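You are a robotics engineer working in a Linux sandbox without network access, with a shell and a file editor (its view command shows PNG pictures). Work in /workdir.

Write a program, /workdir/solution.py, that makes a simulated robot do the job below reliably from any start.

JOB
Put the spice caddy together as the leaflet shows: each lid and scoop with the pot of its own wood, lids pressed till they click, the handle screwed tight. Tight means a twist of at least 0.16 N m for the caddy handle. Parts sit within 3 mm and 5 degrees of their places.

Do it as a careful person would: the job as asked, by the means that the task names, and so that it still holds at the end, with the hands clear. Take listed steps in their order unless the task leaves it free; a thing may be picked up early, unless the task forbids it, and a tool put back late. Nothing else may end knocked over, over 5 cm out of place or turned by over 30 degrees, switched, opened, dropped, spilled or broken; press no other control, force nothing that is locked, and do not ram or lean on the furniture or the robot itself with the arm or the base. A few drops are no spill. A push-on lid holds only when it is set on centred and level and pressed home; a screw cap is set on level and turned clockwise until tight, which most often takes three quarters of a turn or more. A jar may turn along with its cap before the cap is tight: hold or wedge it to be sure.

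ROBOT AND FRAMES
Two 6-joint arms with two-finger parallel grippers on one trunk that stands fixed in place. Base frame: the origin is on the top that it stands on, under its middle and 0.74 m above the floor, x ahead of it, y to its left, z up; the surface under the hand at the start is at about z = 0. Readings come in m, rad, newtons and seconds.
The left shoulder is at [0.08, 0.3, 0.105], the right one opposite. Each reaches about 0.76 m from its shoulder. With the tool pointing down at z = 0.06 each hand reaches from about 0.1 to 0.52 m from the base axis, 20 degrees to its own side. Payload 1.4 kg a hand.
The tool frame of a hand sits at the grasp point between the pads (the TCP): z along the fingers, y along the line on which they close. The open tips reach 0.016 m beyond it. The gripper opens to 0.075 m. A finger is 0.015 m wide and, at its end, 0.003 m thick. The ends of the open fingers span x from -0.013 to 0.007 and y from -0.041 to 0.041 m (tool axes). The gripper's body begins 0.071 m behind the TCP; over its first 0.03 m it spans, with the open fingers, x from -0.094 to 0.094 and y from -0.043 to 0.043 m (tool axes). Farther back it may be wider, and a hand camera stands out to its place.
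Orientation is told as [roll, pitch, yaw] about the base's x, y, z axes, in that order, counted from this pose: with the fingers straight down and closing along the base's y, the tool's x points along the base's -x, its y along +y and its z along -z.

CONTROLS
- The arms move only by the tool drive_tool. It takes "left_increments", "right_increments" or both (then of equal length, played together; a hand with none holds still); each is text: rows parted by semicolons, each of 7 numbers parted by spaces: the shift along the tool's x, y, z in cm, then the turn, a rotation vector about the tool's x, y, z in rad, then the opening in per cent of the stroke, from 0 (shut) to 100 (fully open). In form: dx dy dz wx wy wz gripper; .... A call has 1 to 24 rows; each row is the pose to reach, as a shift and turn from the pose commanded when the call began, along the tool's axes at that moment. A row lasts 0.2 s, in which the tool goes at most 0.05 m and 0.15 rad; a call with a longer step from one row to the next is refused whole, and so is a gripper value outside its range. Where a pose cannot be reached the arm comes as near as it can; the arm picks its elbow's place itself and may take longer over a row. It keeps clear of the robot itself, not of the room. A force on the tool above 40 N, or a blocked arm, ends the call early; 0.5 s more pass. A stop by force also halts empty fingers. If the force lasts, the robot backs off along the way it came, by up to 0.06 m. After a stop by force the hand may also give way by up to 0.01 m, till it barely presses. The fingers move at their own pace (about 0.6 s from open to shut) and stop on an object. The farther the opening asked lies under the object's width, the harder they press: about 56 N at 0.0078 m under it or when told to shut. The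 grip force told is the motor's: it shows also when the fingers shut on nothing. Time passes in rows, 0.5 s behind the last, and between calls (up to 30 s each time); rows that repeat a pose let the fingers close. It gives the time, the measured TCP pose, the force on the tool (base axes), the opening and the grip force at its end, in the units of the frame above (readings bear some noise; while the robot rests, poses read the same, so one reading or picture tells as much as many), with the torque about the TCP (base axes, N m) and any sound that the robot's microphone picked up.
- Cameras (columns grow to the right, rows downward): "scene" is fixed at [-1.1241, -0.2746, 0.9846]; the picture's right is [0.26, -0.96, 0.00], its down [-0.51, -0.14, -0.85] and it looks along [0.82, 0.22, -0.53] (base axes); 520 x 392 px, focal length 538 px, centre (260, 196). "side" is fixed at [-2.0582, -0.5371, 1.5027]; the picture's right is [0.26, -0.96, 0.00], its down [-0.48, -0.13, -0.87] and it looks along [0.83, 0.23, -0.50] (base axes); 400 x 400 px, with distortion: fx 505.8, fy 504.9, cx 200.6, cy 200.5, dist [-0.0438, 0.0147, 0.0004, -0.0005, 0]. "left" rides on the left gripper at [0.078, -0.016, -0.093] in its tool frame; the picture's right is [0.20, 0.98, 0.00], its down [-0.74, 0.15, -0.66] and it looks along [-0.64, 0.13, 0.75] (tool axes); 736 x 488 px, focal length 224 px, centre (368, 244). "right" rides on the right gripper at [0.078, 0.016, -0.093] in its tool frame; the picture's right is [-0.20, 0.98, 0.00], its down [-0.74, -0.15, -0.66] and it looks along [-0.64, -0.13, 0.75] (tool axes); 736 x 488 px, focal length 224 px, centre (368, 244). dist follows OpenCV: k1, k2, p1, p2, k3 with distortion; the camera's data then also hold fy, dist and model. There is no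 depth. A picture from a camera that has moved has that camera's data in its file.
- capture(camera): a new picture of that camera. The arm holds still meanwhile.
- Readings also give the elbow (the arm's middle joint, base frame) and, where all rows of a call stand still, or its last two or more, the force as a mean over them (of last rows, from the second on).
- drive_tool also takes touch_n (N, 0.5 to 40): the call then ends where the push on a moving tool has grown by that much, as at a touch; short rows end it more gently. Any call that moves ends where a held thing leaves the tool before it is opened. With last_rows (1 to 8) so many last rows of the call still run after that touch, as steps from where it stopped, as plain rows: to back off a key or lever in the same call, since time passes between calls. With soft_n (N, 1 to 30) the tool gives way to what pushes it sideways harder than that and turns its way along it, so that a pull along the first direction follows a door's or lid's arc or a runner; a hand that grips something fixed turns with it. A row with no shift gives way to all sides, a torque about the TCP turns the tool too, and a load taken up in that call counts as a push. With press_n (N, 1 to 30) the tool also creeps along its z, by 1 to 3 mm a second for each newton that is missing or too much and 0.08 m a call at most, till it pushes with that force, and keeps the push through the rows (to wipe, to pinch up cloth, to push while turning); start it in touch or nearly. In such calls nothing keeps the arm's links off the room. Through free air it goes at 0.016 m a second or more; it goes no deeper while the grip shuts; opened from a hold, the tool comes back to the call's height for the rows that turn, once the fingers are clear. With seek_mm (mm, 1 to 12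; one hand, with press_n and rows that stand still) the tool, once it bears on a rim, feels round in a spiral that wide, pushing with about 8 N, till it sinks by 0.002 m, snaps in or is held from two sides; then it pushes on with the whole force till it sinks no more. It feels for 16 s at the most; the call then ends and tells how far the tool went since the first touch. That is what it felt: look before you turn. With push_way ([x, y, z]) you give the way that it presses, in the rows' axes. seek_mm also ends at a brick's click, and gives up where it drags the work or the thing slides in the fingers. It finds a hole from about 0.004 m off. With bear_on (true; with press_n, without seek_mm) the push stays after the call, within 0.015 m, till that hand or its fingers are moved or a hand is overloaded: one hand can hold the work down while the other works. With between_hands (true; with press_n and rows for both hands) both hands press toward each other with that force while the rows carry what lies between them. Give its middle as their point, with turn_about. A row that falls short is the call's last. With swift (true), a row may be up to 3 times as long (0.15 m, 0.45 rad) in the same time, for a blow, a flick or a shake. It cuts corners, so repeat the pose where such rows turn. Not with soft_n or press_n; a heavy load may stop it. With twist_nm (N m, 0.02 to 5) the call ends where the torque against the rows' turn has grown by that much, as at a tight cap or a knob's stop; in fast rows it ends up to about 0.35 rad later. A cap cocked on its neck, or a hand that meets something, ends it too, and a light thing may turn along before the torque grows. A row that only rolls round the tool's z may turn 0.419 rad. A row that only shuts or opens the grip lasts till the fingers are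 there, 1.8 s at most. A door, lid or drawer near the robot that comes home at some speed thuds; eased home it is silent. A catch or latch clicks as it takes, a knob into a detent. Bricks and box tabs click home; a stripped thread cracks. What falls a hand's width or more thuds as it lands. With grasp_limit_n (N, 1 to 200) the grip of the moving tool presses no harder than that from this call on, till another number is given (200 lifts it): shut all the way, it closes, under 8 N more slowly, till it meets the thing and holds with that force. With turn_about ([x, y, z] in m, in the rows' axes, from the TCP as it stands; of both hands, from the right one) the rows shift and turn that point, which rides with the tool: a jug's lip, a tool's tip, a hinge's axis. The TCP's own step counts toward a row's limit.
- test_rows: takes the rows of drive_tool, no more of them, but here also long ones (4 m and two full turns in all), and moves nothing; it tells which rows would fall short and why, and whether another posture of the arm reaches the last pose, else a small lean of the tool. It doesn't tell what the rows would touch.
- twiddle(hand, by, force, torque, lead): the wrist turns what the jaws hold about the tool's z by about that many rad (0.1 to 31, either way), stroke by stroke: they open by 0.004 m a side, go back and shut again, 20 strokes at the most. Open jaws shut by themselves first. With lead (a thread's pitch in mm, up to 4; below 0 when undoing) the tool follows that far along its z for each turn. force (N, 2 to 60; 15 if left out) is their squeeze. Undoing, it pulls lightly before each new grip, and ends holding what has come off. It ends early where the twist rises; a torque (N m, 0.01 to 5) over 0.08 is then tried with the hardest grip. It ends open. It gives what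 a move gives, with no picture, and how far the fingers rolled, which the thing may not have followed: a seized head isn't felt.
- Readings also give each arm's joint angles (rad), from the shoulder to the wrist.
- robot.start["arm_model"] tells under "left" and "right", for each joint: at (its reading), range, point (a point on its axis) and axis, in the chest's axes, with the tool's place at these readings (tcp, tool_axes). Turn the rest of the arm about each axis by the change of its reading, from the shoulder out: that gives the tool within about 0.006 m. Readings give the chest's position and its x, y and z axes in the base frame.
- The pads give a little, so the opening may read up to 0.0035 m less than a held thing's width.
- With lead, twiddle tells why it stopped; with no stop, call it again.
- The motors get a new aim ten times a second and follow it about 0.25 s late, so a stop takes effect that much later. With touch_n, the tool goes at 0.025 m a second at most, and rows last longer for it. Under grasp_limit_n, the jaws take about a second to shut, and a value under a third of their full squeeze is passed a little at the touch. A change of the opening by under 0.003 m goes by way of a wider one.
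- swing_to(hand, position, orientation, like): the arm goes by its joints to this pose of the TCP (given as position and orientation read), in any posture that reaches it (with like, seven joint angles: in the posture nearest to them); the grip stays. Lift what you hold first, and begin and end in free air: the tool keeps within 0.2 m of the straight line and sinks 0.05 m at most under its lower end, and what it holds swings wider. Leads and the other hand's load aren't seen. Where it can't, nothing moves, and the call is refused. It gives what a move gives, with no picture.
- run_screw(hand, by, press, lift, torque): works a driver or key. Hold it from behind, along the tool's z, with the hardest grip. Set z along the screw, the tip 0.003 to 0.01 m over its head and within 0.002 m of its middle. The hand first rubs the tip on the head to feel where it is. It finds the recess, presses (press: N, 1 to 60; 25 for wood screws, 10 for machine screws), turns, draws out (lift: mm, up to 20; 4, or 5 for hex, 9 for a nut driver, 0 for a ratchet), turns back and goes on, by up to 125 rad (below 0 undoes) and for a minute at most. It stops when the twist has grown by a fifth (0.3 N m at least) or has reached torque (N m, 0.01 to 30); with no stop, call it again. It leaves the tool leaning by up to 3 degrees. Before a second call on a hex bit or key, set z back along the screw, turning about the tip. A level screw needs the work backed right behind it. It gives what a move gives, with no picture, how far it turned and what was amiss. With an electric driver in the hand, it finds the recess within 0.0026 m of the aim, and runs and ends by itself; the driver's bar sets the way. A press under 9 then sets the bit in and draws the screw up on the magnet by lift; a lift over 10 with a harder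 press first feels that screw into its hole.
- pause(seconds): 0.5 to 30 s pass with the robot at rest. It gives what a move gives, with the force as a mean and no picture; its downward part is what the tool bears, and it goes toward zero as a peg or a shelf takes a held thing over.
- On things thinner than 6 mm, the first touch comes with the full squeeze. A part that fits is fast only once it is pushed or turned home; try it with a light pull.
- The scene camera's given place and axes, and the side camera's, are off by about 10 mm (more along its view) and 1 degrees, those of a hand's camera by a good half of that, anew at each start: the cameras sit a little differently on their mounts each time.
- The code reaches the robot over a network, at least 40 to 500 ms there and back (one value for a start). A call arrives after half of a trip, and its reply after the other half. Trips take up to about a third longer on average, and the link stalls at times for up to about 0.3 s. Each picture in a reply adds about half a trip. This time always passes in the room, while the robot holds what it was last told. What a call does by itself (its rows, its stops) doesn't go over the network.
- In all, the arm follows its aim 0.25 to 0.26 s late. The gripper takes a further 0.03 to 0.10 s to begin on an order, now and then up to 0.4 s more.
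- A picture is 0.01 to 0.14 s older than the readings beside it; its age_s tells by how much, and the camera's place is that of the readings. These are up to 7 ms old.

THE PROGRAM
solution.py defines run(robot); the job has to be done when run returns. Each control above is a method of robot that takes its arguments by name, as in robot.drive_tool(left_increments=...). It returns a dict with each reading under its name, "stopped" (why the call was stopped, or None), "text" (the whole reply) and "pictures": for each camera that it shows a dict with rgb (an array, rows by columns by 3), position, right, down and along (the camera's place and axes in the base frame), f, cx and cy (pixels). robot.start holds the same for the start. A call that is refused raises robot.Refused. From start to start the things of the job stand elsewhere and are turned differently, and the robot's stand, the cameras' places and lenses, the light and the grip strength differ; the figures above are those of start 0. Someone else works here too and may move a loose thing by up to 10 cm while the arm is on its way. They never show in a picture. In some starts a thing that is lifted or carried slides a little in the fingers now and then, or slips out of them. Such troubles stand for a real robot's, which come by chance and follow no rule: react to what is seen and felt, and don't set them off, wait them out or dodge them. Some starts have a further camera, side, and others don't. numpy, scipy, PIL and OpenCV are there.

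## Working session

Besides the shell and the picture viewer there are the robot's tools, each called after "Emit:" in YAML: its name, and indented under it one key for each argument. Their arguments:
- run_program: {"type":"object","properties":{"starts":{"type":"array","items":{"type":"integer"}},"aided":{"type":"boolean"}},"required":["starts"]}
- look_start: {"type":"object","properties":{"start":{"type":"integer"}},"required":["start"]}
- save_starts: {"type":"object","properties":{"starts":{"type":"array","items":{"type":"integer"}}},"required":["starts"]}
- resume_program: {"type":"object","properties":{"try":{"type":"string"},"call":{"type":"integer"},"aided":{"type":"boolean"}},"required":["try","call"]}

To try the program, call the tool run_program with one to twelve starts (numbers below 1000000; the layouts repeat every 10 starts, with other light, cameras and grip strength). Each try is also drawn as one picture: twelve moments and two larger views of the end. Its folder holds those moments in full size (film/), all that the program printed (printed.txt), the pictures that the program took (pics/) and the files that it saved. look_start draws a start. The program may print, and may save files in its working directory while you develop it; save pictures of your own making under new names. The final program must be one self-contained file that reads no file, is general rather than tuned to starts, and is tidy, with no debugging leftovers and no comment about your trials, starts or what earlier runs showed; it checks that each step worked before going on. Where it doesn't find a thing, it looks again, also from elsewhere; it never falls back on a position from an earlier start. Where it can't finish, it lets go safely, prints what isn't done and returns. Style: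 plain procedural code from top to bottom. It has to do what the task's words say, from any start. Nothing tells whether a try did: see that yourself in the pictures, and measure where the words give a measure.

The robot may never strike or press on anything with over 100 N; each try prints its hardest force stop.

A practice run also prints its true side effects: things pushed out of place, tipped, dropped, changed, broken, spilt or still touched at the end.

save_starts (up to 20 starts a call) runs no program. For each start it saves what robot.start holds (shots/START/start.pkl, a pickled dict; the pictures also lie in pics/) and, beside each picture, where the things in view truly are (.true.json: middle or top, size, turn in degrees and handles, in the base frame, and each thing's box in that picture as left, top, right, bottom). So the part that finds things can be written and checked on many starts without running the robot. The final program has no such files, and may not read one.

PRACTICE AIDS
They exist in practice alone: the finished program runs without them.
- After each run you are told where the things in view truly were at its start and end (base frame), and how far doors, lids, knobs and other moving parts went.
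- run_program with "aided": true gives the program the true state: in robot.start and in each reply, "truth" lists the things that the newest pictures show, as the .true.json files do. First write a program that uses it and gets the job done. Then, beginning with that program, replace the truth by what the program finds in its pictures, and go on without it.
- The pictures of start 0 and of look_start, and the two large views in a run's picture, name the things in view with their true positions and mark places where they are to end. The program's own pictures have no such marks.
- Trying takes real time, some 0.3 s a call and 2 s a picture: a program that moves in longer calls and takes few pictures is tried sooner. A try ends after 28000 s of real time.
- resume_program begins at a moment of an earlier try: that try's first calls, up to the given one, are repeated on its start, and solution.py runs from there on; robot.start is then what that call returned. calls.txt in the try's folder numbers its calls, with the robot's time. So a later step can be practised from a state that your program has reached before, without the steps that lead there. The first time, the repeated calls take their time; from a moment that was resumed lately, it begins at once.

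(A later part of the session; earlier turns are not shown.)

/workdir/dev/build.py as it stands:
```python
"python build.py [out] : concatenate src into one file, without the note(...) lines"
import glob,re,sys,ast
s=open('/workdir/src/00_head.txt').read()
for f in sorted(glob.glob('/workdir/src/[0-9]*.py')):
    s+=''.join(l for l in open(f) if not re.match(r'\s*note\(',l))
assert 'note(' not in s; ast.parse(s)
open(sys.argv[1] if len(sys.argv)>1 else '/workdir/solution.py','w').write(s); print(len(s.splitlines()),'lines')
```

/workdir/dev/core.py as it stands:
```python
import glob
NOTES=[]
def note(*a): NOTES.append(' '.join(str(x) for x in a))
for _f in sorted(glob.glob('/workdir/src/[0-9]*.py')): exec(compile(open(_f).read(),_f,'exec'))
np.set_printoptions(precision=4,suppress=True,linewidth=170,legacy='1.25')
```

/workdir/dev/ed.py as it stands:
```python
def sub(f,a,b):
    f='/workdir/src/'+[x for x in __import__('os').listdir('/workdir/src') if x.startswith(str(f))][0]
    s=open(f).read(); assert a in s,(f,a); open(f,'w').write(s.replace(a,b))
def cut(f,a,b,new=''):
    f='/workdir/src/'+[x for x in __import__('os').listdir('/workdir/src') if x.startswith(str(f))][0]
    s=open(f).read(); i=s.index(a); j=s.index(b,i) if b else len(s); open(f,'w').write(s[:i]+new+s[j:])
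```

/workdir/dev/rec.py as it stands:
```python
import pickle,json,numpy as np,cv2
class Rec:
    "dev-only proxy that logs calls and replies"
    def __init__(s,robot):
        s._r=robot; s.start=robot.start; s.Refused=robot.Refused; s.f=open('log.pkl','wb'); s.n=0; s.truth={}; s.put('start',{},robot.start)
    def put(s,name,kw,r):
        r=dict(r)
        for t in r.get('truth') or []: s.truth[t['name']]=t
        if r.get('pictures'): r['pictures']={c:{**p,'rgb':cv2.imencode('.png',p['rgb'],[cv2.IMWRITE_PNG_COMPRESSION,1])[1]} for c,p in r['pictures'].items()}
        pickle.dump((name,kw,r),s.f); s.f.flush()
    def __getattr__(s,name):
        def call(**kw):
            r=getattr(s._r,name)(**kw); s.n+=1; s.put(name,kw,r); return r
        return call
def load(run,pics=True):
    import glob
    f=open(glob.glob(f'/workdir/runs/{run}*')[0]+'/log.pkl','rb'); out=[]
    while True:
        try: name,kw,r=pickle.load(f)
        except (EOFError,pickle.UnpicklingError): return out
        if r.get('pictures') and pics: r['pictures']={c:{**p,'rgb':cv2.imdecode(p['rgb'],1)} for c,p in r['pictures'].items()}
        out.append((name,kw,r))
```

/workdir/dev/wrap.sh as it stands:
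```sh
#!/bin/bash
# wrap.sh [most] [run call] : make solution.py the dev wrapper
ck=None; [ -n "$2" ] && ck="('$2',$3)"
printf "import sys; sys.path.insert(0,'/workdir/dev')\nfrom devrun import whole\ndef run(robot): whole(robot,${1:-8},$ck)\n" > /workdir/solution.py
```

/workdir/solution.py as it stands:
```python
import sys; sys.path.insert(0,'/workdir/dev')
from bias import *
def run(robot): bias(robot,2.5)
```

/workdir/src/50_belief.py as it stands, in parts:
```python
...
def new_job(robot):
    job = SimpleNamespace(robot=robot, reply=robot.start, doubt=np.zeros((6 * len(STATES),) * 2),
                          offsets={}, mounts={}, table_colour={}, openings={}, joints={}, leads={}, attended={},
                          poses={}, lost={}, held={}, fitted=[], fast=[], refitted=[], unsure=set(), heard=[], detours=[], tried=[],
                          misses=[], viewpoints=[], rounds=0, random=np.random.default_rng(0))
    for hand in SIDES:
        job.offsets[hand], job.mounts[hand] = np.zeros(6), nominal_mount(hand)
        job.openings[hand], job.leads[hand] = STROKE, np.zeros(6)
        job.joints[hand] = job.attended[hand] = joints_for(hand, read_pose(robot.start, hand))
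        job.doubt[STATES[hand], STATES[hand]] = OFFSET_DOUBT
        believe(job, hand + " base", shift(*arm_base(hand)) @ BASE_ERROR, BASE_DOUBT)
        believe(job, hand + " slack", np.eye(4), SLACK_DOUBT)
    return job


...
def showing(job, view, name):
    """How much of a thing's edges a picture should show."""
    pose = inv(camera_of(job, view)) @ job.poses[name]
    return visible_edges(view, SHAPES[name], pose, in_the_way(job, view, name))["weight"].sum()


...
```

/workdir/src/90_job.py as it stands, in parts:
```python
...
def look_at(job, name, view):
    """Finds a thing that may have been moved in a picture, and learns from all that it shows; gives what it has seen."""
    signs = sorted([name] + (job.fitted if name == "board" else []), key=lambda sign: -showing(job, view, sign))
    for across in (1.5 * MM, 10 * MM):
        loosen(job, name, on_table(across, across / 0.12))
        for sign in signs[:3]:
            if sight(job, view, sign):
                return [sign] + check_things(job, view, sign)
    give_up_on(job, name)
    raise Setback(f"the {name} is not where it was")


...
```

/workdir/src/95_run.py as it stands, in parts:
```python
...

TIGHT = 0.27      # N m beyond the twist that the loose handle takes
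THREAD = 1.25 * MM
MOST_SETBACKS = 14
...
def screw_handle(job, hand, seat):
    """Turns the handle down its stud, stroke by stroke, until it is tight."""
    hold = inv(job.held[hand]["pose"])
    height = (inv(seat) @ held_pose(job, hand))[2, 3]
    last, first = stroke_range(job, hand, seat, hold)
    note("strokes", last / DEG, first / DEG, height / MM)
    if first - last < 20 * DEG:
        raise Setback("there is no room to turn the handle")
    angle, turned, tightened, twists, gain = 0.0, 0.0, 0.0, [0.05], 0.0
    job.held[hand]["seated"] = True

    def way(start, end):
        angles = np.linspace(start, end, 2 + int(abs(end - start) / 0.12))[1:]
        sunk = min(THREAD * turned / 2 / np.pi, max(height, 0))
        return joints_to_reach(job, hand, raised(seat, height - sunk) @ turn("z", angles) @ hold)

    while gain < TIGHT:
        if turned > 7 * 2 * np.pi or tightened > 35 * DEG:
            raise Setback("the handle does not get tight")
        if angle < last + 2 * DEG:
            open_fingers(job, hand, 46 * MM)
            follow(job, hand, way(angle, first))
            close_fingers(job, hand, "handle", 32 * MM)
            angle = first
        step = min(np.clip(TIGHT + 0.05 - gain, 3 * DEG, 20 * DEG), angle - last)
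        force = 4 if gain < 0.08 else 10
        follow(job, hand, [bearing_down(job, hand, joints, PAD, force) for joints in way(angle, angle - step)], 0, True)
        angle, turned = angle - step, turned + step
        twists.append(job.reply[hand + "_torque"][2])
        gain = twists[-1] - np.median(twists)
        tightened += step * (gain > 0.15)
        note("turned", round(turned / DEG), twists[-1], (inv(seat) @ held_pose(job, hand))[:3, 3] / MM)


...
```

```bash
cd /workdir; cat src/75_look.py
```

```text
# ---------------------------------------------------------------- looking

LOOKOUTS = {"left": [(70, 35), (15, 35), (-45, 35), (-85, 10), (-10, 10), (65, 10)],
            "right": [(0, 35), (55, 35), (95, 10), (20, 10)]}


def park(job, hand):
    if np.abs(job.joints[hand] - PARKED[hand]).max() > 0.15:
        travel(job, hand, PARKED[hand])


def take_view(job, hand):
    """Takes a picture; another one if the hand has not come to rest."""
    for _ in range(3):
        view = make_view(job, hand, job.robot.capture(camera=hand)["pictures"][hand])
        moved = norm((tool_at(hand, view["joints"]) - tool_at(hand, job.joints[hand]))[:3, 3])
        job.leads[hand] = job.leads[hand] + job.joints[hand] - view["joints"]
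        job.joints[hand] = view["joints"]
        if moved < 2 * MM:
            break
    attend(job, view)
    note("VIEW")
    return view


def check_things(job, view, but=None):
    """Learns from the things near the camera, the plainest first; gives those that it has seen."""
    camera = camera_of(job, view)[:3, 3]
    names = [name for name in standing(job) if name != but and norm(job.poses[name][:3, 3] - camera) < 0.45]
    return [name for name in sorted(names, key=lambda name: -showing(job, view, name)) if sight(job, view, name)]


def viewpoint(job, hand, point, distance):
    """A posture in which the hand's camera looks down on a point, unlike those tried lately; and what speaks against it."""
    base = arm_base(hand)
    aside, out, up, pitch, spin = (grid.ravel() for grid in np.meshgrid(
        [-0.35, 0, 0.35], np.arange(0.14, 0.63, 0.06), [0.1, 0.14, 0.19, 0.25] if "board" in job.poses else [0.21, 0.26], np.arange(0, 51, 10) * DEG, [-1.0, 0, 1.0]))
    bearing = np.arctan2(*(point - base)[1::-1]) + aside
    tools = shift(base[0] + out * np.cos(bearing), base[1] + out * np.sin(bearing), up) @ facing(bearing + spin, pitch)
    joints, cameras = joints_to_reach(job, hand, tools), tools @ job.mounts[hand]
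    rays, seen = point - cameras[:, :3, 3], (inv(cameras) @ np.r_[point, 1])[:, :3]
    costs = ((np.log(norm(rays, axis=1) / distance) / 0.25) ** 2 + (np.arccos(-unit(rays)[:, 2]) / 0.6) ** 2
             + (1 - unit(seen) @ unit(np.array([0, -0.4, 1]))) / 0.04 + 0.2 * spin ** 2)
    for earlier in job.viewpoints[-6:]:
        costs += 4 * np.exp(-(norm(cameras[:, :3, 3] - earlier, axis=1) / 0.06) ** 2)
    best = np.argsort(np.where(leeway(joints) > 0.08, costs, np.inf))[:80]
    sight_lines = np.concatenate([np.linspace(cameras[best, :3, 3], point, 12, axis=1)[:, :-2], np.zeros((80, 10, 1))], axis=2)
    costs = costs[best] + 10 * (np.minimum(room(job, sight_lines), between(sight_lines, TRUNK_BALLS)).min(axis=1) < 0.01)
    costs[clearance(job, hand, joints[best], STROKE, job.held.get(hand)).min(axis=1) < 0.03] = np.inf
    return joints[best[np.argmin(costs)]], costs.min()


def look_down_on(job, point, distance):
    """Takes a picture of a point from nearby, with the hand that suits it better."""
    choices = {hand: viewpoint(job, hand, point, distance) for hand in job.held or SIDES}
    hand = min(choices, key=lambda hand: choices[hand][1])
    if not np.isfinite(choices[hand][1]):
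        raise Setback("no hand can get a closer look")
    park(job, other_hand(hand))
    if hand not in job.held:
        job.openings[hand] = STROKE
    job.viewpoints.append((true_tool(job, hand, choices[hand][0]) @ job.mounts[hand])[:3, 3])
    travel(job, hand, choices[hand][0])
    return take_view(job, hand)


def look_round(job):
    """Takes pictures of the whole table with both hands, from other places each time."""
    views, aside = [], (0, 14, -14)[job.rounds % 3]
    job.rounds += 1
    for hand, lookouts in LOOKOUTS.items():
        for bearing, pitch in lookouts:
            with suppress(Setback):
                travel(job, hand, lookout(hand, (bearing + aside) * DEG, pitch * DEG))
                views.append(take_view(job, hand))
    return views


def get_ready(job):
    """Draws both arms up, and gets to know their cameras; gives the pictures taken."""
    views = [make_view(job, hand, job.robot.start["pictures"][hand]) for hand in SIDES]
    for hand in SIDES:
        bearing = -SIDES[hand] * job.joints[hand][0]
        follow(job, hand, straight(job, hand, shift(*true_tool(job, hand)[:2, 3], 0.16) @ facing(bearing, 8 * DEG), 0.03), 0)
        follow(job, hand, [lookout(hand, bearing, 25 * DEG)], 0)
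    for _ in range(3):
        views += look_round(job)
        own = {hand: [view for view in views if view["hand"] == hand] for hand in SIDES}
        if all(measure_mount(job, hand, own[hand]) for hand in SIDES):
            for hand in SIDES:
                measure_table_colour(job, hand, own[hand])
            return views
    raise Setback("the hand cameras do not show the fingers")


def weed_out(job, views):
    """Learns from the pictures, the richest first, and forgets the loose things that they do not bear out; gives their places."""
    votes, places = dict.fromkeys(standing(job), 0), []
    for view in sorted(views, key=lambda view: -sum(showing(job, view, name) > 20 for name in votes)):
        attend(job, view)
        for name in sorted(votes, key=lambda name: -showing(job, view, name)):
            votes[name] += {None: 0, True: 3, False: -1}[sight(job, view, name)]
    for name in votes:
        if votes[name] <= 0 and name in ["board", *loose_parts(job)]:
            note("weeded", name)
            places.append(job.poses[name][:3, 3])
            give_up_on(job, name)
            if name != "board":
                del job.lost[name]
    return places


def loose_parts(job):
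    return [name for name in PLACES if name not in job.fitted + [held["name"] for held in job.held.values()]]


def search_near(job, point, distance):
    """Looks from nearby for the things that are missing."""
    view = look_down_on(job, point * [1, 1, 0], distance)
    check_things(job, view)
    if "board" not in job.poses:
        find_board(job, [view])
    for least in (0.8, 0.62):
        find_parts(job, [view], loose_parts(job), least, fallen=True)


def take_stock(job, views, wanted):
    """Finds what is not yet known in pictures of the whole table; while a wanted thing is missing, looks closer at what is unexplained."""
    if "board" not in job.poses:
        find_board(job, [view for view in views if view["hand"] == "left"]) or find_board(job, views)
    weed_out(job, views)
    find_table(job, views)
    for name, find in (("leaflet", find_leaflet), ("rest", find_rest)):
        if name not in job.poses:
            find(job, views)
    for least in (0.8, 0.6):
        unexplained = find_parts(job, views, loose_parts(job), least)
    for hand in SIDES:  # early fits, with few things known, may have been misleading
        job.doubt[STATES[hand], STATES[hand]] += OFFSET_DOUBT / 2
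        job.doubt[STATES[hand + " base"], STATES[hand + " base"]] += BASE_DOUBT / 2
    for name in standing(job):
        if name not in job.fitted:
            loosen(job, name, on_table(6 * MM, 3 * DEG))
    points, visited = weed_out(job, views) + unexplained, []
    if "board" in job.poses:
        points += list(apply(job.poses["board"], [(-0.07, -0.02, 0), (0.07, -0.02, 0)]))
    for point in points:
        if not set(wanted) <= set(job.poses) and all(norm(point - other) > 0.06 for other in visited):
            visited.append(point)
            with suppress(Setback):
                search_near(job, point, 0.2)


def search(job, name):
    """Finds a thing anew: round where it last was, then all over the table."""
    for distance in (0.28, 0.2, 0.33):
        if name in job.lost and name not in job.poses:
            with suppress(Setback):
                search_near(job, job.lost[name][:3, 3], distance)
    if name not in job.poses:
        for hand in SIDES:
            park(job, hand)
        take_stock(job, look_round(job), [name])
    if name not in job.poses:
        raise Setback(f"the {name} is not to be found")
```

```bash
cd /workdir/dev; cat bias.py; cat devrun.py; python - <<'E'
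from ed import *
sub(90,'''    signs = sorted([name] + (job.fitted if name == "board" else []), key=lambda sign: -showing(job, view, sign))
''','''    riders = [part for part in job.fitted if name == "board" and part != "handle"]  # the handle does not show a turn
    signs = sorted([name] + riders, key=lambda sign: -showing(job, view, sign))
''')
sub(95,'''    angle, turned, tightened, twists, gain = 0.0, 0.0, 0.0, [0.05], 0.0
''','''    angle, turned, tightened, gain = 0.0, 0.0, 0.0, 0.0
''')
sub(95,'''    while gain < TIGHT:
        if turned > 7 * 2 * np.pi or tightened > 35 * DEG:
''','''    while gain < (TIGHT if tightened < 40 * DEG else TIGHT_ENOUGH):
        if turned > 7 * 2 * np.pi or tightened > 70 * DEG:
''')
sub(95,'''        step = min(np.clip(TIGHT + 0.05 - gain, 3 * DEG, 20 * DEG), angle - last)
''','''        step = min(np.clip(TIGHT + 0.05 - gain, 3 * DEG, 20 * DEG), turned + 4 * DEG, angle - last)
''')
sub(95,'''        twists.append(job.reply[hand + "_torque"][2])
        gain = twists[-1] - np.median(twists)
''','''        job.twists.append(job.reply[hand + "_torque"][2])
        gain = job.twists[-1] - np.median(job.twists)
''')
sub(95,'round(turned / DEG), twists[-1]','round(turned / DEG), job.twists[-1]')
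sub(95,'''TIGHT = 0.27      # N m beyond the twist that the loose handle takes
''','''# In N m beyond the twist that the loose handle takes. The lower one will do where further turning brings no more.
TIGHT, TIGHT_ENOUGH = 0.27, 0.21
''')
sub(50,'misses=[], viewpoints=[],','misses=[], viewpoints=[], twists=[0.05],')
E
```

```text
"dev: aim off on purpose at the first try with each part"
from devrun import *
def bias(robot,mm=2.3):
    real=core.line_up; done=[]; rng=np.random.default_rng()
    def line_up(job,hand,name):
        seat=real(job,hand,name)
        if name not in done:
            done.append(name); a=rng.uniform(0,6.28); seat=shift(mm*MM*np.cos(a),mm*MM*np.sin(a))@seat; say('BIAS',name,round(a/DEG))
            for r in (6,3): ease_to(job,hand,raised(seat,ENTRY[SHAPES[name]['kind']]+r*MM))
        return seat
    core.line_up=line_up; whole(robot,8)
"dev helpers: logging, checkpoints"
import core
from core import *
from rec import Rec
import pickle,os,traceback,gzip,time
def start(robot,ck=None):
    robot=Rec(robot); f=open('notes.txt','w'); box=[]
    def note(*a):
        if a[0] in('VIEW','STEP') and box: checkpoint(box[0])
        if a[0]=='VIEW': return
        with np.printoptions(precision=1):
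            f.write('%d %s\n'%(robot.n+robot.n0,' '.join(str(round(x,4) if isinstance(x,float) else x) for x in a))); f.flush()
    core.note=note; robot.n0=0
    if ck:
        job=pickle.load(gzip.open(glob.glob(f'/workdir/runs/{ck[0]}*')[0]+f'/ck{ck[1]}.pkl.gz','rb')); robot.n0=ck[1]; job.robot=robot
        for k,v in vars(new_job(type('R',(),{'start':job.reply}))).items(): hasattr(job,k) or setattr(job,k,v)
    else: job=new_job(robot)
    open('n0.txt','w').write(str(robot.n0)); box.append(job)
    return job
def checkpoint(job,tag=''):
    r,p=job.robot,job.reply; job.robot=None; job.reply={k:v for k,v in p.items() if k!='pictures'}
    with gzip.open(f'ck{r.n+r.n0}.pkl.gz','wb',compresslevel=1) as f: pickle.dump(job,f)
    job.robot,job.reply=r,p
    if tag: core.note('CHECKPOINT',tag)
def say(*a): core.note(*a)
def told(job): return job.reply['text'].split('chest axes')[1][60:].replace('\n','|')
def truth(job,*names): 
    t=job.robot.truth; return str([(t[n]['centre'],t[n]['yaw'],t[n]['tilt']) for n in names if n in t])
def whole(robot,most=4,ck=None):
    core.MOST_SETBACKS=most; t0=time.time(); job=start(robot,ck); real=core.new_job; core.new_job=lambda r:job
    if ck: assemble(job); finish(job)
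    else: core.run(robot)
    say('END',round(time.time()-t0),round(time.process_time()))
```

```bash
cd /workdir; python dev/build.py; wc -l solution.py; cp solution.py dev/safe4.py; sed -n 1,400p runs/035_start143/notes.txt | grep -n "^22[0-9]" | head -30; dev/wrap.sh 8 035_start143 226; cat solution.py
```

```text
1983 lines
1983 solution.py
import sys; sys.path.insert(0,'/workdir/dev')
from devrun import whole
def run(robot): whole(robot,8,('035_start143',226))
```

```bash
cd /workdir; grep -E "^2[12][0-9] " runs/035_start143/notes.txt | cut -c1-150 | head -60
```

```text
210 drive l 5  miss [-1.2 -0.5  3. ] F [-3.5, 1.0, -1.8] 0.0383  
210 STEP handle
210 plan handle left 6 direct 4.0 4.0 0.4 3.6 0
210 travel left 3 [15. 21. 69. 71. 88. -4.]
211 drive l 12  miss [-0.2  0.6 -0.7] F [-1.0, 0.5, 0.1] 0.0522  
212    see board 0.95 289 1.2 [ 0.  -1.7 -0.5  0.3  0.1 -0.2]
212    see handle 0.94 108 0.4 [ 0.4  0.3 -0.3 -0.4  0.3 -0. ]
212    see ash pot 0.83 66 0.7 [-0.3 -0.2 -0.8 -0.1  0.1 -0. ]
212    see cherry scoop 0.77 47 1.2 [-0.2  0.5 -1.   0.2  0.   0. ]
212    see leaflet 1.0 53 1.2 [ 0.3  0.3 -0.7 -0.1  0.1  0.1]
212    see cherry pot 0.87 23 0.1 [ 0.   0.  -0.1  0.   0.  -0. ]
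212    see walnut pot 1.0 23 0.3 [ 0.2  0.1 -0.1 -0.  -0.  -0. ]
213 drive l 9  miss [0.8 0.4 2.7] F [0.2, 0.0, 0.9] 0.0522  
214 drive l 8  miss [-0.1 -0.  -1.3] F [1.1, -0.2, 0.9] 0.0522  
215    see board 0.96 304 0.4 [ 0.3  0.2  0.1  0.1 -0.  -0. ]
215    see handle 0.94 120 0.7 [-0.1  0.   0.3  0.   0.   0. ]
215    see ash pot 0.83 70 0.4 [ 0.3 -0.1 -0.  -0.   0.  -0. ]
215    see cherry scoop 0.85 43 0.2 [-0.  0.  0.  0. -0. -0.]
215    see leaflet 1.0 35 0.7 [ 0.2  0.2 -0.1 -0.   0.   0. ]
215    see cherry pot 0.88 19 0.2 [ 0.   0.1 -0.   0.   0.   0. ]
216 drive l 6  miss [ 0.4 -0.1  0.4] F [-1.3, 1.2, 1.5] 0.0522  
217 drive l 6  miss [-0.4 -0.5 -0.1] F [-1.1, 1.0, 1.8] 0.0522  
217 at grasp [ 0.2 -0.5  0.  -0.1  0.  -0.5]
218 drive l 1  miss [ 0.3  0.4 -0.4] F [0.6, 0.0, 3.5] 0.0304  
218 gripped handle 0.0304 0.032 56.4
218 strokes -50.0 60.0 0.0292
219 drive l 3  miss [ 6.7  0.5 11.7] F [1.0, -0.6, 5.5] 0.0304  
219 turned 18 0.72 [-3.4  0.6 -0.1]
220 drive l 2  miss [0.3 0.4 0.4] F [1.8, -0.4, 2.8] 0.0304  
221 drive l 1  miss [-0.5 -0.1 -0.9] F [1.9, -0.1, 0.8] 0.0381  
222 drive l 5  miss [-1.6  0.2 -1.7] F [-3.0, 1.2, -1.3] 0.0381  
222 lift [-3.61, 1.06, -2.0]
223 drive l 5  miss [-0.1 -0.6 -0.4] F [-2.9, 2.2, -2.8] 0.0381  
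224    see board 0.42 120 6.4 [ 3.7  0.8 -1.3  0.1  0.1 -4.4]
224    see handle 0.99 113 1.2 [-2.7  0.7 -0.1 -0.5  0.2 -0. ]
224    see board 0.32 91 6.7 [ 3.5  1.  -0.9  0.1 -0.  -4.5]
224    see cherry scoop 0.83 107 1.2 [-0.7 -0.9  0.8 -0.1  0.  -0.1]
224    see ash pot 0.83 84 0.6 [ 0.2 -0.4 -0.5 -0.   0.  -0. ]
224    see leaflet 1.0 53 1.2 [ 0.1  0.2  0.5  0.2  0.1 -0. ]
224    see cherry pot 0.88 39 0.4 [-0.  -0.1 -0.1  0.   0.  -0. ]
224 placed handle [-1.4  0.7  0.  -0.4  0.3  0. ]
224 placed handle [-1.4  0.7  0.  -0.4  0.3  0. ]
224 placed handle [-1.4  0.7  0.  -0.4  0.3  0. ]
224 placed handle [-1.4  0.7  0.  -0.4  0.3  0. ]
224 STEP ash pot
224 plan ash pot left 9 direct 5.5 5.5 1.7 0.2 0
224 travel left 3 [-4. 47. 58. 32. 88.  1.]
225 drive l 13  miss [ 0.5 -1.6  4.8] F [0.2, 0.3, 1.7] 0.0749  
226    see ash pot 0.87 123 1.8 [-0.7  3.   2.9  0.  -0.  -0. ]
226    see cherry pot 0.79 103 1.7 [0.3 1.6 0.4 0.1 0.1 0.1]
226    see leaflet 1.0 27 2.7 [ 1.4 -1.4  0.5  0.1  0.1 -0.1]
227 drive l 8  miss [ 1.7 -0.6 -0.1] F [-0.4, -0.1, 1.1] 0.0749  
228 drive l 6  miss [-0.5 -0.3 -0. ] F [0.2, -0.4, 1.0] 0.0749  
229    see ash pot 0.96 87 0.7 [ 0.4 -0.2 -0.4  0.   0.   0. ]
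229    see cherry pot 0.88 76 0.8 [ 0.3 -0.3 -0.   0.1 -0.   0. ]
```

```bash
cd /workdir; dev/wrap.sh 8 035_start143 224
```

```text
(no output)
```

Emit:
resume_program:
  try: "035_start143"
  call: 224
  aided: true

```text
start 143: the program ran to its end; ended at 862 s after 305 calls; force stops 0; side effects: none; picture: runs/036_start143/film.png
truly, at the start (base frame, m): caddy board middle [0.458, 0.194, 0.017], turned -68.0 degrees; ash spice pot middle [0.677, 0.343, 0.025], turned -96.0 degrees; ash spice scoop middle [0.222, -0.102, 0.007], turned 117.0 degrees; cherry spice pot middle [0.728, 0.218, 0.025], turned 29.0 degrees; cherry spice scoop middle [0.344, -0.03, 0.007], turned -28.0 degrees; walnut spice pot middle [0.473, 0.446, 0.025], turned 28.0 degrees; walnut spice scoop middle [0.248, 0.136, 0.007], turned -7.0 degrees; ash pot lid middle [-0.001, -0.125, 0.016], turned -52.0 degrees; cherry pot lid middle [0.098, 0.091, 0.016], turned -71.0 degrees; walnut pot lid middle [0.256, -0.188, 0.016], turned 132.0 degrees; caddy handle middle [0.591, 0.485, 0.056], turned -29.0 degrees; scoop rest middle [0.131, -0.032, 0.007], turned -135.0 degrees; leaflet middle [0.596, -0.038, 0.133], turned -135.0 degrees
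truly, at the end (base frame, m): caddy board middle [0.458, 0.194, 0.017], turned -81.0 degrees; ash spice pot middle [0.49, 0.281, 0.036], turned -101.0 degrees; ash spice scoop middle [0.388, 0.265, 0.024], turned -80.0 degrees; cherry spice pot middle [0.504, 0.202, 0.036], turned 52.0 degrees; cherry spice scoop middle [0.402, 0.186, 0.024], turned -80.0 degrees; walnut spice pot middle [0.516, 0.123, 0.036], turned -9.0 degrees; walnut spice scoop middle [0.414, 0.107, 0.024], turned -80.0 degrees; ash pot lid middle [0.49, 0.281, 0.071], turned 128.0 degrees; cherry pot lid middle [0.504, 0.202, 0.071], turned 18.0 degrees; walnut pot lid middle [0.516, 0.123, 0.071], turned -168.0 degrees; caddy handle middle [0.45, 0.193, 0.076], turned -80.0 degrees; scoop rest middle [0.131, -0.032, 0.007], turned -135.0 degrees; oiled scoop middle [-0.143, -0.413, 0.024], turned -45.0 degrees
Trying again: the board is not where it was.
```

```bash
cd /workdir; python dev/build.py; grep -n "note(\|open(\|pickle\|truth\|start0\|/workdir" solution.py; sed -n 1,520p solution.py
```

```text
1983 lines
"""Puts the spice caddy together: the handle screwed on, then the pots, their lids and the scoops.

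The hand cameras survey the table, and the known shapes of the things are fitted to the edges in
the pictures. The same fits tell how far the arms' readings are off. Each part is looked at again
before it is taken, in the fingers, over its place and after it is let go; a step that does not
work out is tried anew.
"""
from contextlib import suppress
from itertools import product
from types import SimpleNamespace

import cv2
import numpy as np
from scipy.spatial import ConvexHull
from scipy.spatial.distance import cdist
from scipy.spatial.transform import Rotation

MM = 0.001
DEG = np.pi / 180
UP = np.array([0.0, 0.0, 1.0])
inv = np.linalg.inv
norm = np.linalg.norm


# ---------------------------------------------------------------- poses as 4 x 4 matrices

def shift(x=0.0, y=0.0, z=0.0):
    pose = np.tile(np.eye(4), np.broadcast(x, y, z).shape + (1, 1))
    pose[..., 0, 3], pose[..., 1, 3], pose[..., 2, 3] = x, y, z
    return pose


def raised(pose, rise):
    return shift(z=rise) @ pose


def turn(axis, angle):
    """The turn about "x", "y" or "z"; an array of angles gives an array of poses."""
    i, j = {"x": (1, 2), "y": (2, 0), "z": (0, 1)}[axis]
    pose = np.tile(np.eye(4), np.shape(angle) + (1, 1))
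    pose[..., i, i] = pose[..., j, j] = np.cos(angle)
    pose[..., j, i], pose[..., i, j] = np.sin(angle), -np.sin(angle)
    return pose


def to_pose(vector):
    """The pose of a shift and a rotation vector."""
    pose = shift(*vector[:3])
    pose[:3, :3] = cv2.Rodrigues(np.array(vector[3:], float))[0]
    return pose


def to_vector(pose):
    return np.r_[pose[:3, 3], Rotation.from_matrix(pose[:3, :3]).as_rotvec()]


def adjoint(pose):
    """Takes a small shift and turn from the pose's own axes into those it is given in."""
    axes = pose[:3, :3]
    return np.block([[axes, np.cross(pose[:3, 3], axes.T).T], [np.zeros((3, 3)), axes]])


def doubt(across, up, tilt, spin):
    """The covariance of a pose."""
    return np.diag(np.square([across, across, up, tilt, tilt, spin]))


def apply(pose, points):
    return np.asarray(points) @ pose[:3, :3].T + pose[:3, 3]


def unit(vectors):
    return vectors / np.maximum(norm(vectors, axis=-1, keepdims=True), 1e-12)


def dot(a, b):
    return np.sum(a * b, axis=-1)


def yaw_of(pose):
    return np.arctan2(pose[1, 0], pose[0, 0])


def tilt_of(pose):
    return np.arccos(np.clip(pose[2, 2], -1, 1))


def subdivide(line, step):
    """The corners of a line with points put in between, at most step apart."""
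    line = np.array(line, float)
    pieces = [np.linspace(a, b, max(1, int(np.ceil(norm(b - a) / step))), endpoint=False)
              for a, b in zip(line, line[1:])]
    return np.vstack(pieces + [line[-1:]])


# ---------------------------------------------------------------- the shapes of things
# A shape has edges to fit to pictures, convex pieces that hide what lies behind them, and
# blocks (x, y, z, half length, half width, rounding, half height) to keep clear of.

OUTER, INNER = 1, -1


def edge_set(start, end, face, other, rim=0):
    """Edges between two faces. A rim shows as a step from a lit face to a shaded one."""
    count = len(start)
    return {"at": (start + end) / 2, "along": end - start, "face": np.broadcast_to(face, (count, 3)),
            "other": np.broadcast_to(other, (count, 3)), "rim": np.full(count, rim)}


def skin_edges(rings):
    """The convex edges of a skin laid over a stack of closed rings."""
    ahead = np.roll(rings, -1, axis=1)
    normal = unit(np.cross(ahead[1:] - rings[:-1], rings[1:] - ahead[:-1]))
    middle = (rings[1:] + rings[:-1] + ahead[1:] + ahead[:-1]) / 4
    sets = []
    for group in ((rings[1:-1], ahead[1:-1], normal[:-1], normal[1:], middle[1:]),
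                  (rings[:-1], rings[1:], np.roll(normal, 1, axis=1), normal, middle)):
        start, end, face, other, beyond = (part.reshape(-1, 3) for part in group)
        keep = (dot(face, unit(beyond - start)) < -1e-3) & (norm(end - start, axis=1) > 1e-5)
        sets.append(edge_set(start[keep], end[keep], face[keep], other[keep]))
    return sets


def rim_edges(ring, side):
    """The rim of a level face, counter-clockwise: round the face (OUTER) or a hollow in it (INNER)."""
    ahead = np.roll(ring, -1, axis=0)
    return edge_set(ring, ahead, UP, unit(np.cross(ahead - ring, UP)) * side, side)


def convex(points):
    hull = ConvexHull(np.reshape(points, (-1, 3)))
    points = hull.points[hull.vertices]
    middle = (points.min(axis=0) + points.max(axis=0)) / 2
    return {"points": points, "planes": np.unique(hull.equations.round(6), axis=0),
            "middle": middle, "radius": norm(points - middle, axis=1).max()}


def shape(edge_sets, pieces, blocks, **more):
    edges = {key: np.concatenate([edges[key] for edges in edge_sets]) for key in edge_sets[0]}
    return dict(more, edges=edges, pieces=[convex(piece) for piece in pieces], blocks=np.array(blocks, float) * MM)


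def circle(radius, z, x=0.0, y=0.0, count=60):
    angle = np.arange(count) * 2 * np.pi / count
    return np.c_[x + radius * np.cos(angle), y + radius * np.sin(angle), np.full(count, z)] * MM


def oblong(half_x, half_y, z, x=0.0, y=0.0, rounding=0.0, step=5.0):
    arc = np.linspace(0, np.pi / 2, 5 if rounding else 1)
    corners = [(x + sx * (half_x - rounding) + rounding * np.cos(a + k * np.pi / 2),
                y + sy * (half_y - rounding) + rounding * np.sin(a + k * np.pi / 2), z)
               for k, (sx, sy) in enumerate([(1, 1), (-1, 1), (-1, -1), (1, -1)]) for a in arc]
    return subdivide(corners + corners[:1], step)[:-1] * MM


def capped(rings):
    """A stack of rings with both its ends closed."""
    rings = np.array(rings)
    ends = rings.mean(axis=1, keepdims=True).repeat(rings.shape[1], axis=1)
    return np.concatenate([ends[:1], rings, ends[-1:]])


def lathe(outline, x=0.0, y=0.0, count=60):
    """The rings of a (radius, height) outline."""
    return np.array([circle(r, z, x, y, count) for r, z in subdivide(outline, 3.0)])


def turned_shape(sections, rims=(), **more):
    """A part made on a lathe, from the outlines of its convex sections."""
    outline = list(dict.fromkeys(point for section in sections for point in section))
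    pieces = [[circle(r, z, count=24) for r, z in section] for section in sections]
    blocks = [(0, 0, (s[0][1] + s[-1][1]) / 2, 0, 0, max(r for r, z in s), (s[-1][1] - s[0][1]) / 2)
              for s in sections]
    return shape(skin_edges(capped(lathe(outline))) + list(rims), pieces, blocks, round=True, **more)


def pot_shape(r):
    return turned_shape([[(r - 1.5, 0), (r, 1.5), (r, 49.7), (r - 0.3, 50)]],
                        [rim_edges(circle(r - 5.1, 50), INNER)], kind="pot")


def lid_shape(r):
    return turned_shape([[(r - 5.2, 0), (r - 5, 4.5)], [(r - 0.5, 4.5), (r, 5), (r, 10.7), (r - 2, 12.7)],
                         [(6.8, 12.7), (6.8, 19.3)], [(6.8, 19.3), (9.2, 22.1), (9.2, 30), (6.7, 32)]], kind="lid")


def handle_shape():
    return turned_shape([[(12.4, 0), (13, 0.6), (13, 17.3), (7.9, 29.6)], [(7.9, 29.6), (7.4, 74.9)],
                         [(7.4, 74.9), (9.9, 83.3)], [(9.9, 83.3), (16, 90.2), (16, 104.3), (14.5, 106.9), (5.8, 112)]],
                        kind="handle")


def scoop_shape():
    cuts = subdivide([(-34.5, 2.6, 2.2, 8.1), (-33.7, 5, 1.1, 9.2), (-31, 8.4, 0.6, 9.7), (-26, 9, 0.6, 10.3),
                      (-20, 8.1, 0.6, 11), (-12, 6.3, 0.7, 12), (-4, 5.2, 0.5, 13), (1, 5.6, 0.4, 13.7),
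                      (5, 8, 0.3, 14.2), (10, 12.1, 2.9, 14), (15, 14.2, 7.2, 14)], 2.5)
    stem = np.array([oblong(half, (top - foot) / 2, x, y=(top + foot) / 2, rounding=1.2, step=99)[:, [2, 0, 1]]
                     for x, half, foot, top in cuts])
    bowl = lathe([(4.6, 0), (8.5, 2), (11.2, 5), (14.2, 10), (15, 12), (15, 13.5), (13.7, 14)], 19.5, count=48)
    bowl_edges = [{key: value[edges["at"][:, 0] > 8 * MM] for key, value in edges.items()}
                  for edges in skin_edges(capped(bowl))]
    rims = [rim_edges(circle(12, 14, 19.5, count=36), INNER), rim_edges(circle(4.5, 10.2, PEG_X, count=16), INNER)]
    pieces = [stem[cuts[:, 0] <= -4], stem[(cuts[:, 0] >= -4) & (cuts[:, 0] <= 2)], stem[cuts[:, 0] >= 1], bowl[:, ::2]]
    blocks = [(-24.5, 0, 5.5, 1, 0, 9, 5.5), (-7, 0, 6.5, 10, 0, 6, 6.5), (19.5, 0, 7, 0, 0, 15, 7)]
    return shape(skin_edges(capped(stem)[:-1]) + bowl_edges + rims, pieces, blocks, round=False, kind="scoop")


def board_shape():
    slab = capped([oblong(125, 84.6, z, rounding=11.8) for z in (1.1, BOARD_TOP)])
    edges, pieces = skin_edges(slab) + [rim_edges(slab[2], OUTER)], [slab]
    blocks = [(0, 0, SLOT_FLOOR / 2, 113, 72.6, 12, SLOT_FLOOR / 2), (0, 22.1, 10, 125, 62.5, 0, 10), (0, -79.7, 10, 120, 4.9, 0, 10),
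              *[(x, SLOT_Y, 10, 3.7, 17.3, 0, 10) for x in (-120, -40, 40, 120)], (0, STUD_Y, 27, 0, 0, 4, 7)]
    for radius, x in WOODS.values():
        peg = capped(lathe([(2.4, BOARD_TOP), (2.4, 28.6), (1.4, 30)], x + PEG_X, SLOT_Y, 12))
        edges += skin_edges(peg) + [rim_edges(circle(radius + 0.6, BOARD_TOP, x, SOCKET_Y), INNER),
                                    rim_edges(oblong(36.3, 17.3, BOARD_TOP, x, SLOT_Y), INNER)]
        pieces.append(peg)
        blocks.append((x + PEG_X, SLOT_Y, 25, 0, 0, 2.4, 5))
    pieces.append(lathe([(4, BOARD_TOP), (4, 34)], 0, STUD_Y, 12))
    return shape(edges, pieces, blocks, round=False, kind="board")


def rest_shape():
    rails = [capped([oblong(105, 6.5, z, y=y) for z in (0.5, 14)]) for y in (-19, 19)]
    bars = [[oblong(6, 13, z, x) for z in (0, 7)] for x in (-95, 95)]
    blocks = [(0, y, 7, 105, 6.5, 0, 7) for y in (-19, 19)] + [(x, 0, 3.5, 6, 13, 0, 3.5) for x in (-95, 95)]
    return shape(skin_edges(rails[0]) + skin_edges(rails[1]), rails + bars, blocks, round=False, kind="rest")


def leaflet_shape():
    """A card that leans back from its front edge, with a foot behind it."""
    slope = np.linspace((-95, 0), (59.5, 260.3), 27)
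    card = np.array([oblong(212, 1, z, y=y, step=15) for y, z in slope])
    blocks = [(0, (y + 90) / 2, z + 10, 212, (96 - y) / 2, 0, 10) for y, z in slope[::2]]
    return shape(skin_edges(capped(card)), [card], blocks, round=False, kind="leaflet")


def fingers_shape(opening):
    """The fingers in the tool's frame, and the gripper's body as far as it hides things."""
    cuts = subdivide([(-40, 5.9, -55.8, 2.7, 19.3), (-11.7, 5.9, -29.9, 0.9, 7.5), (3.7, 5.8, -16, 0, 4.9),
                      (15.5, 5.7, -5, 0, 2.8)], 3.0)
    edges, pieces = [], [[oblong(53, 64, z, -41) for z in (-55, -75)], [oblong(55, 45, z, -41) for z in (-75, -150)]]
    for side in (1, -1):
        rings = np.array([[(front, inner, z), (front, outer, z), (rear, min(outer, inner + 3), z), (rear, inner, z)]
                          for z, front, rear, inner, outer in np.vstack([[-62, 5.9, -76, 4, 28.5], cuts])])
        rings = (rings[:, ::side] * MM + [0, opening / 2, 0]) * [1, side, 1]
        edges += skin_edges(capped(rings[1:])[1:])
        pieces += [rings[rings[:, 0, 2] < -11 * MM], rings[rings[:, 0, 2] > -12 * MM]]
    return shape(edges, pieces, [], round=False, kind="fingers")


BOARD_TOP, SLOT_FLOOR, SOCKET_Y, STUD_Y, SLOT_Y, PEG_X = 20.0, 17.3, 46.3, -7.5, -57.6, -24.5
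WOODS = {"ash": (28.0, -80.0), "cherry": (25.5, 0.0), "walnut": (23.0, 80.0)}

# The parts in the leaflet's order, with their places in the board's frame.
SHAPES = {"handle": handle_shape()}
PLACES = {"handle": shift(0, STUD_Y * MM, BOARD_TOP * MM)}
for kind, make, y, z in (("pot", pot_shape, SOCKET_Y, 12), ("lid", lid_shape, SOCKET_Y, 55.5),
                         ("scoop", lambda radius: scoop_shape(), SLOT_Y, SLOT_FLOOR)):
    for wood, (radius, x) in WOODS.items():
        SHAPES[f"{wood} {kind}"], PLACES[f"{wood} {kind}"] = make(radius), shift(x * MM, y * MM, z * MM)
SHAPES.update(board=board_shape(), rest=rest_shape(), leaflet=leaflet_shape())

# The angles about its own y at which a fallen part may lie; for each, those at which it is let go so that it drops upright, or nearer to that.
RIGHTING = {"handle": {88: (0,)}, "pot": {90: (0, 20), 180: (110,)}, "lid": {127: (20, 50), 180: (115,)}, "scoop": {183: (83, 93)}}


def corners_of(form):
    return np.concatenate([piece["points"] for piece in form["pieces"]])


def resting_poses(name, angle=0):
    """The poses of a part on a level face, turned about its own y by so many degrees, at all headings."""
    pose = turn("y", angle * DEG)
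    points = apply(pose, corners_of(SHAPES[name]))
    headings = np.arange(1 if SHAPES[name]["round"] and angle % 180 == 0 else 24) * 15 * DEG
    return turn("z", headings) @ shift(-(points[:, 0].min() + points[:, 0].max()) / 2, 0, -points[:, 2].min()) @ pose


def lie_of(name, pose):
    """The angle at which a part lies: zero if it is upright, though it may lean."""
    return min([0, *RIGHTING[SHAPES[name]["kind"]]], key=lambda angle: abs(angle * DEG - tilt_of(pose)))


# ---------------------------------------------------------------- the arms
# The six joints of an arm: base, shoulder, elbow, wrist pitch, wrist yaw and roll.

SIDES = {"left": 1, "right": -1}
UPPER_ARM, FOREARM, FOREARM_BEND, WRIST = 0.264, np.hypot(0.245, 0.06), np.arctan2(0.06, 0.245), 0.074
LOWEST = np.array([-2.583, -1.536, 0.035, -1.536, 0.035, -2.059])
HIGHEST = np.array([3.019, 2.059, 3.054, 1.536, 3.107, 2.059])
DOWN = turn("y", np.pi)
TOOL = DOWN @ shift(0.044, 0, 0.1664)
STROKE = 75 * MM
NUDGES = np.vstack([np.zeros(6), 1e-5 * np.eye(6)])


def other_hand(hand):
    return "left" if hand == "right" else "right"


def arm_base(hand):
    return np.array([0.06, 0.3 * SIDES[hand], 0.105])


def links(hand, joints):
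    """The poses of upper arm, forearm, wrist and tool at these joint angles."""
    side, q = SIDES[hand], np.moveaxis(np.asarray(joints, float), -1, 0)
    upper = shift(*arm_base(hand)) @ turn("z", -side * q[0]) @ shift(0.02) @ turn("y", q[1])
    fore = upper @ shift(z=UPPER_ARM) @ turn("y", q[2] - FOREARM_BEND)
    wrist = fore @ shift(z=FOREARM) @ turn("y", q[3] + FOREARM_BEND - np.pi)
    tool = wrist @ shift(z=-WRIST) @ turn("x", side * (q[4] - np.pi / 2)) @ turn("z", side * q[5]) @ TOOL
    return upper, fore, wrist, tool


def tool_at(hand, joints):
    return links(hand, joints)[3]


def levers_of(poses):
    """How a pose shifts and turns with each joint, from the poses that NUDGES of the joints give."""
    origin = shift(*poses[0, :3, 3])
    return np.array([to_vector(inv(origin) @ pose @ inv(poses[0]) @ origin) for pose in poses[1:]]).T / NUDGES.max()


def joints_for(hand, tool):
    """The joint angles that bring the tool to these poses; not a number beyond the arm's length."""
    side, flange = SIDES[hand], tool @ inv(TOOL)
    x, y, z = np.moveaxis(flange[..., :3, 3] - arm_base(hand), -1, 0)
    bearing = np.arctan2(y, x)
    local = turn("z", -bearing) @ flange
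    pitch = np.arctan2(local[..., 0, 2], local[..., 2, 2])
    yaw = np.arcsin(np.clip(-local[..., 1, 2], -1, 1))
    roll = np.arctan2(local[..., 1, 0], local[..., 1, 1])
    out, up = np.hypot(x, y) - 0.02 + WRIST * np.sin(pitch), z + WRIST * np.cos(pitch)
    cosine = (out ** 2 + up ** 2 - UPPER_ARM ** 2 - FOREARM ** 2) / (2 * UPPER_ARM * FOREARM)
    bend = np.arccos(np.where(np.abs(cosine) <= 1, cosine, np.nan))
    shoulder = np.arctan2(out, up) - np.arctan2(FOREARM * np.sin(bend), UPPER_ARM + FOREARM * np.cos(bend))
    elbow = bend + FOREARM_BEND
    return np.stack([-side * bearing, shoulder, elbow, pitch + np.pi - shoulder - elbow,
                     side * yaw + np.pi / 2, side * roll], axis=-1)


def leeway(joints):
    """How far the joints are from their limits and the elbow from being straight."""
    lowest = np.maximum(LOWEST, [-9, -9, FOREARM_BEND + 0.15, -9, 0.3, -9])
    highest = np.minimum(HIGHEST, [9, 9, 9, 9, np.pi - 0.3, 9])
    return np.nan_to_num(np.minimum(joints - lowest, highest - joints).min(axis=-1), nan=-1.0)


def facing(heading, pitch):
    """The tool pointing down, turned to a heading, its fingers then pitched forward."""
    return turn("z", heading) @ turn("y", -np.asarray(pitch)) @ DOWN


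def read_pose(reply, hand):
    pose = shift(*reply[hand + "_position"])
    pose[:3, :3] = Rotation.from_euler("xyz", reply[hand + "_orientation"]).as_matrix()
    return pose @ DOWN


# ---------------------------------------------------------------- fitting shapes to a picture

def project(view, points):
    """The pixels of points given in the camera's frame."""
    return points[..., :2] / np.maximum(points[..., 2:], 1e-3) * view["f"] + view["centre"]


def inside_picture(view, pixels, border=4):
    height, width = view["rgb"].shape[:2]
    return ((pixels >= border) & (pixels <= np.array([width, height]) - 1 - border)).all(axis=-1)


def sample(image, pixels):
    pixels = pixels.astype(np.float32)
    return cv2.remap(image, pixels[..., 0], pixels[..., 1], cv2.INTER_CUBIC, borderMode=cv2.BORDER_REPLICATE)


def hidden(points, form, pose, swell):
    """Which points, in the camera's frame, lie behind a shape swollen by so much."""
    back = inv(pose)
    start, eye = apply(back, points), back[:3, 3]
    rays = unit(start - eye)
    result = np.zeros(len(points), bool)
    for piece in form["pieces"]:
        middle = piece["middle"] - eye
        near = middle @ middle - (rays @ middle) ** 2 < (piece["radius"] + 2 * abs(swell)) ** 2
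        if near.any():
            normals, offsets = piece["planes"][:, :3], piece["planes"][:, 3] - swell
            here, there = start[near] @ normals.T + offsets, normals @ eye + offsets
            crossing = here / np.where(np.abs(here - there) < 1e-12, 1e-12, here - there)
            enter = np.where(here > 0, np.where(there > 0, 2.0, crossing), 0.0).max(axis=1)
            result[near] |= enter < np.where(there > 0, crossing, 1.0).min(axis=1)
    return result


def visible_edges(view, form, pose, others):
    """The edges of a shape at a pose in the camera's frame that the camera sees past the others."""
    edges = form["edges"]
    ray = unit(inv(pose)[:3, 3] - edges["at"])
    first, second = dot(edges["face"], ray), dot(edges["other"], ray)
    lit = (edges["rim"] != 0) & (first > 0.15) & ((second > 0.15) | (edges["rim"] == INNER) & (second < 0))
    index = np.nonzero(lit | (edges["rim"] == 0) & ((first > 0) != (second > 0)))[0]
    points = apply(pose, edges["at"][index])
    keep = inside_picture(view, project(view, points)) & (points[:, 2] > 0.02)
    beyond = 2 if form["round"] else 1  # a turned part's edges don't show against the part itself
    keep[keep] = ~hidden(points[keep] * beyond, form, pose, -0.5 * MM) | lit[index][keep]
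    for other, other_pose, swell in others:
        keep[keep] = ~hidden(points[keep], other, other_pose, swell)
    index, points = index[keep], points[keep]
    lit, face, other = lit[index], edges["face"][index], edges["other"][index]
    plane = np.cross(edges["along"][index], ray[index])
    plane *= np.sign(dot(plane, np.where(lit[:, None], other, face + other)))[:, None]
    pixels = project(view, points)
    length = norm(project(view, points + edges["along"][index] @ pose[:3, :3].T) - pixels, axis=1)
    return {"index": index, "at": edges["at"][index], "pixels": pixels, "lit": lit,
            "outward": unit((plane @ pose[:3, :3].T)[:, :2]), "weight": np.minimum(length / 3, 1)}


def find_steps(view, edges, reach):
    """For each edge, how far outward the picture's step in colour lies, and how strong it is."""
    offsets = np.arange(-reach - 1.5, reach + 1.6, 0.5)
    across = edges["pixels"][:, None] + offsets[:, None] * edges["outward"][:, None]
    along = (edges["outward"][:, ::-1] * [1, -1])[:, None]
    colours = sum(sample(view["rgb"], across + k * along) for k in (-1, 0, 1)) / 3
    inner = unit(colours[:, :2].sum(axis=1))
    change = colours[:, -2:].sum(axis=1) - colours[:, :2].sum(axis=1)
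    shading = 0.95 if reach > 2 else 0.75  # a step in brightness alone may be mere shading
    change = unit(change - shading * dot(change, inner)[:, None] * inner)
    change[edges["lit"]] = -unit(np.ones(3))
    slope = dot(colours[:, 2:] - colours[:, :-2], change[:, None])
    peak = (slope[:, 1:-1] >= slope[:, :-2]) & (slope[:, 1:-1] >= slope[:, 2:])
    near = np.exp(-0.5 * (offsets[2:-2] / reach) ** 2)
    best = np.argmax(slope[:, 1:-1] * peak * near, axis=1)
    rows = np.arange(len(best))
    before, top, after = (slope[rows, best + k] for k in range(3))
    fine = np.clip(0.25 * (before - after) / np.minimum(before - 2 * top + after, -1e-6), -0.25, 0.25)
    return offsets[best + 2] + fine, np.maximum(top, 0) * peak[rows, best]


def fit(view, form, guess, spread, others=(), reaches=(8, 5, 3, 2, 2), start=None):
    """Moves a shape from a guess at its pose in the camera's frame onto the picture's edges.

    spread is the guess's covariance. Gives the pose, the number and the share of its visible
    edges that the picture bears out, and the curvature and the pull of their misses.
    """
    pose, prior = guess if start is None else start, inv(spread)
    for reach in reaches:
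        edges = visible_edges(view, form, pose, others)
        if edges["weight"].sum() < 8:
            return {"pose": guess, "support": 0.0, "count": 0.0}
        offset, strength = find_steps(view, edges, reach)
        found = edges["pixels"] + offset[:, None] * edges["outward"]
        trust = edges["weight"] * np.clip((strength - 2) / 8, 0, 1) / max(1.0, reach / 4) ** 2
        step = np.zeros(6)
        for _ in range(4):
            pose = pose @ to_pose(step)
            points = apply(pose, edges["at"])
            miss = dot(found - project(view, points), edges["outward"])
            slopes = np.c_[edges["outward"], -dot(edges["outward"], points[:, :2]) / points[:, 2]]
            slopes = (slopes * view["f"] / points[:, 2:]) @ pose[:3, :3]
            slopes = np.c_[slopes, np.cross(edges["at"], slopes)]
            weight = trust / (1 + (miss / (0.3 * reach)) ** 2)
            curvature, pull = slopes.T @ (slopes * weight[:, None]), slopes.T @ (weight * miss)
            drift = to_vector(inv(guess) @ pose)
            step = np.linalg.solve(curvature + prior, pull - prior @ drift)
    tolerance = 0.6 + 0.25 * MM * view["f"] / points[:, 2]
    met = edges["weight"] * ((np.abs(miss) < tolerance) & (strength > 3))
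    return {"pose": pose, "support": met.sum() / edges["weight"].sum(), "count": met.sum(),
            "rim count": met @ edges["lit"], "rim support": (met @ edges["lit"] + 3) / (edges["weight"] @ edges["lit"] + 3),
            "curvature": curvature, "pull": pull, "strain": np.sqrt(drift @ prior @ drift)}


def fit_widely(view, form, guess, spread, others=()):
    """The best of fits from several starts, as far apart as the guess's doubt asks for."""
    best = fit(view, form, guess, spread, others)
    if best["support"] < 0.85:
        sideways = np.c_[np.eye(2), -guess[:2, 3] / guess[2, 3]] @ guess[:3, :3] @ np.eye(3, 6)
        steps = spread @ sideways.T @ inv(np.linalg.cholesky(sideways @ spread @ sideways.T)).T
        for angle in np.arange(6) * np.pi / 3:
            start = guess @ to_pose(steps @ [1.6 * np.cos(angle), 1.6 * np.sin(angle)])
            other = fit(view, form, guess, spread, others, (12, 8, 5, 3, 2, 2), start)
            if other["count"] * other["support"] > best["count"] * best["support"]:
                best = other
            if best["support"] > 0.85:
                break
    return best


def silhouette(view, form, pose):
    """The pixels that a shape covers."""
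    mask = np.zeros(view["rgb"].shape[:2], np.uint8)
    for piece in form["pieces"]:
        points = apply(pose, piece["points"])
        if (points[:, 2] > 0.01).any():
            corners = np.clip(project(view, points), -2e4, 2e4) * 16
            cv2.fillConvexPoly(mask, cv2.convexHull(corners.astype(np.int32)), 1, cv2.LINE_8, 4)
    return mask > 0


# ---------------------------------------------------------------- what is known, and how well
# One Kalman filter holds each arm's joint offsets, the pose of its base, the slack by which its
# tool is off besides, and the poses of the things.

THINGS = ["board", "leaflet", "rest", *PLACES]
STATES = {name: slice(6 * k, 6 * k + 6) for k, name in
          enumerate([hand + part for hand in SIDES for part in ("", " base", " slack")] + THINGS)}
OFFSET_DOUBT = np.diag(np.square(np.array([0.6, 0.6, 0.6, 2.5, 1.8, 2.5]) * DEG))
BASE_DOUBT = np.diag(np.square([9 * MM, 3 * MM, 4 * MM, 0.3 * DEG, 0.3 * DEG, 0.3 * DEG]))
BASE_ERROR = shift(z=-3 * MM) @ turn("y", -1 * DEG)
SLACK_DOUBT = doubt(2.5 * MM, 3.5 * MM, 0.5 * DEG, 0.4 * DEG)
SLACK_JITTER = doubt(0.5 * MM, 0.5 * MM, 0.15 * DEG, 0.15 * DEG)
SHAPE_DOUBT = doubt(0.15 * MM, 0.15 * MM, 0.1 * DEG, 0.1 * DEG)


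def nominal_mount(hand):
    """The hand camera's pose in the tool's frame, as drawn."""
    side = SIDES[hand]
    mount = shift(0.0774, -0.016 * side, -0.0939)
    mount[:3, :3] = np.array([[0.2028 * side, 0.9792, 0], [-0.7386, 0.153 * side, -0.6565],
```

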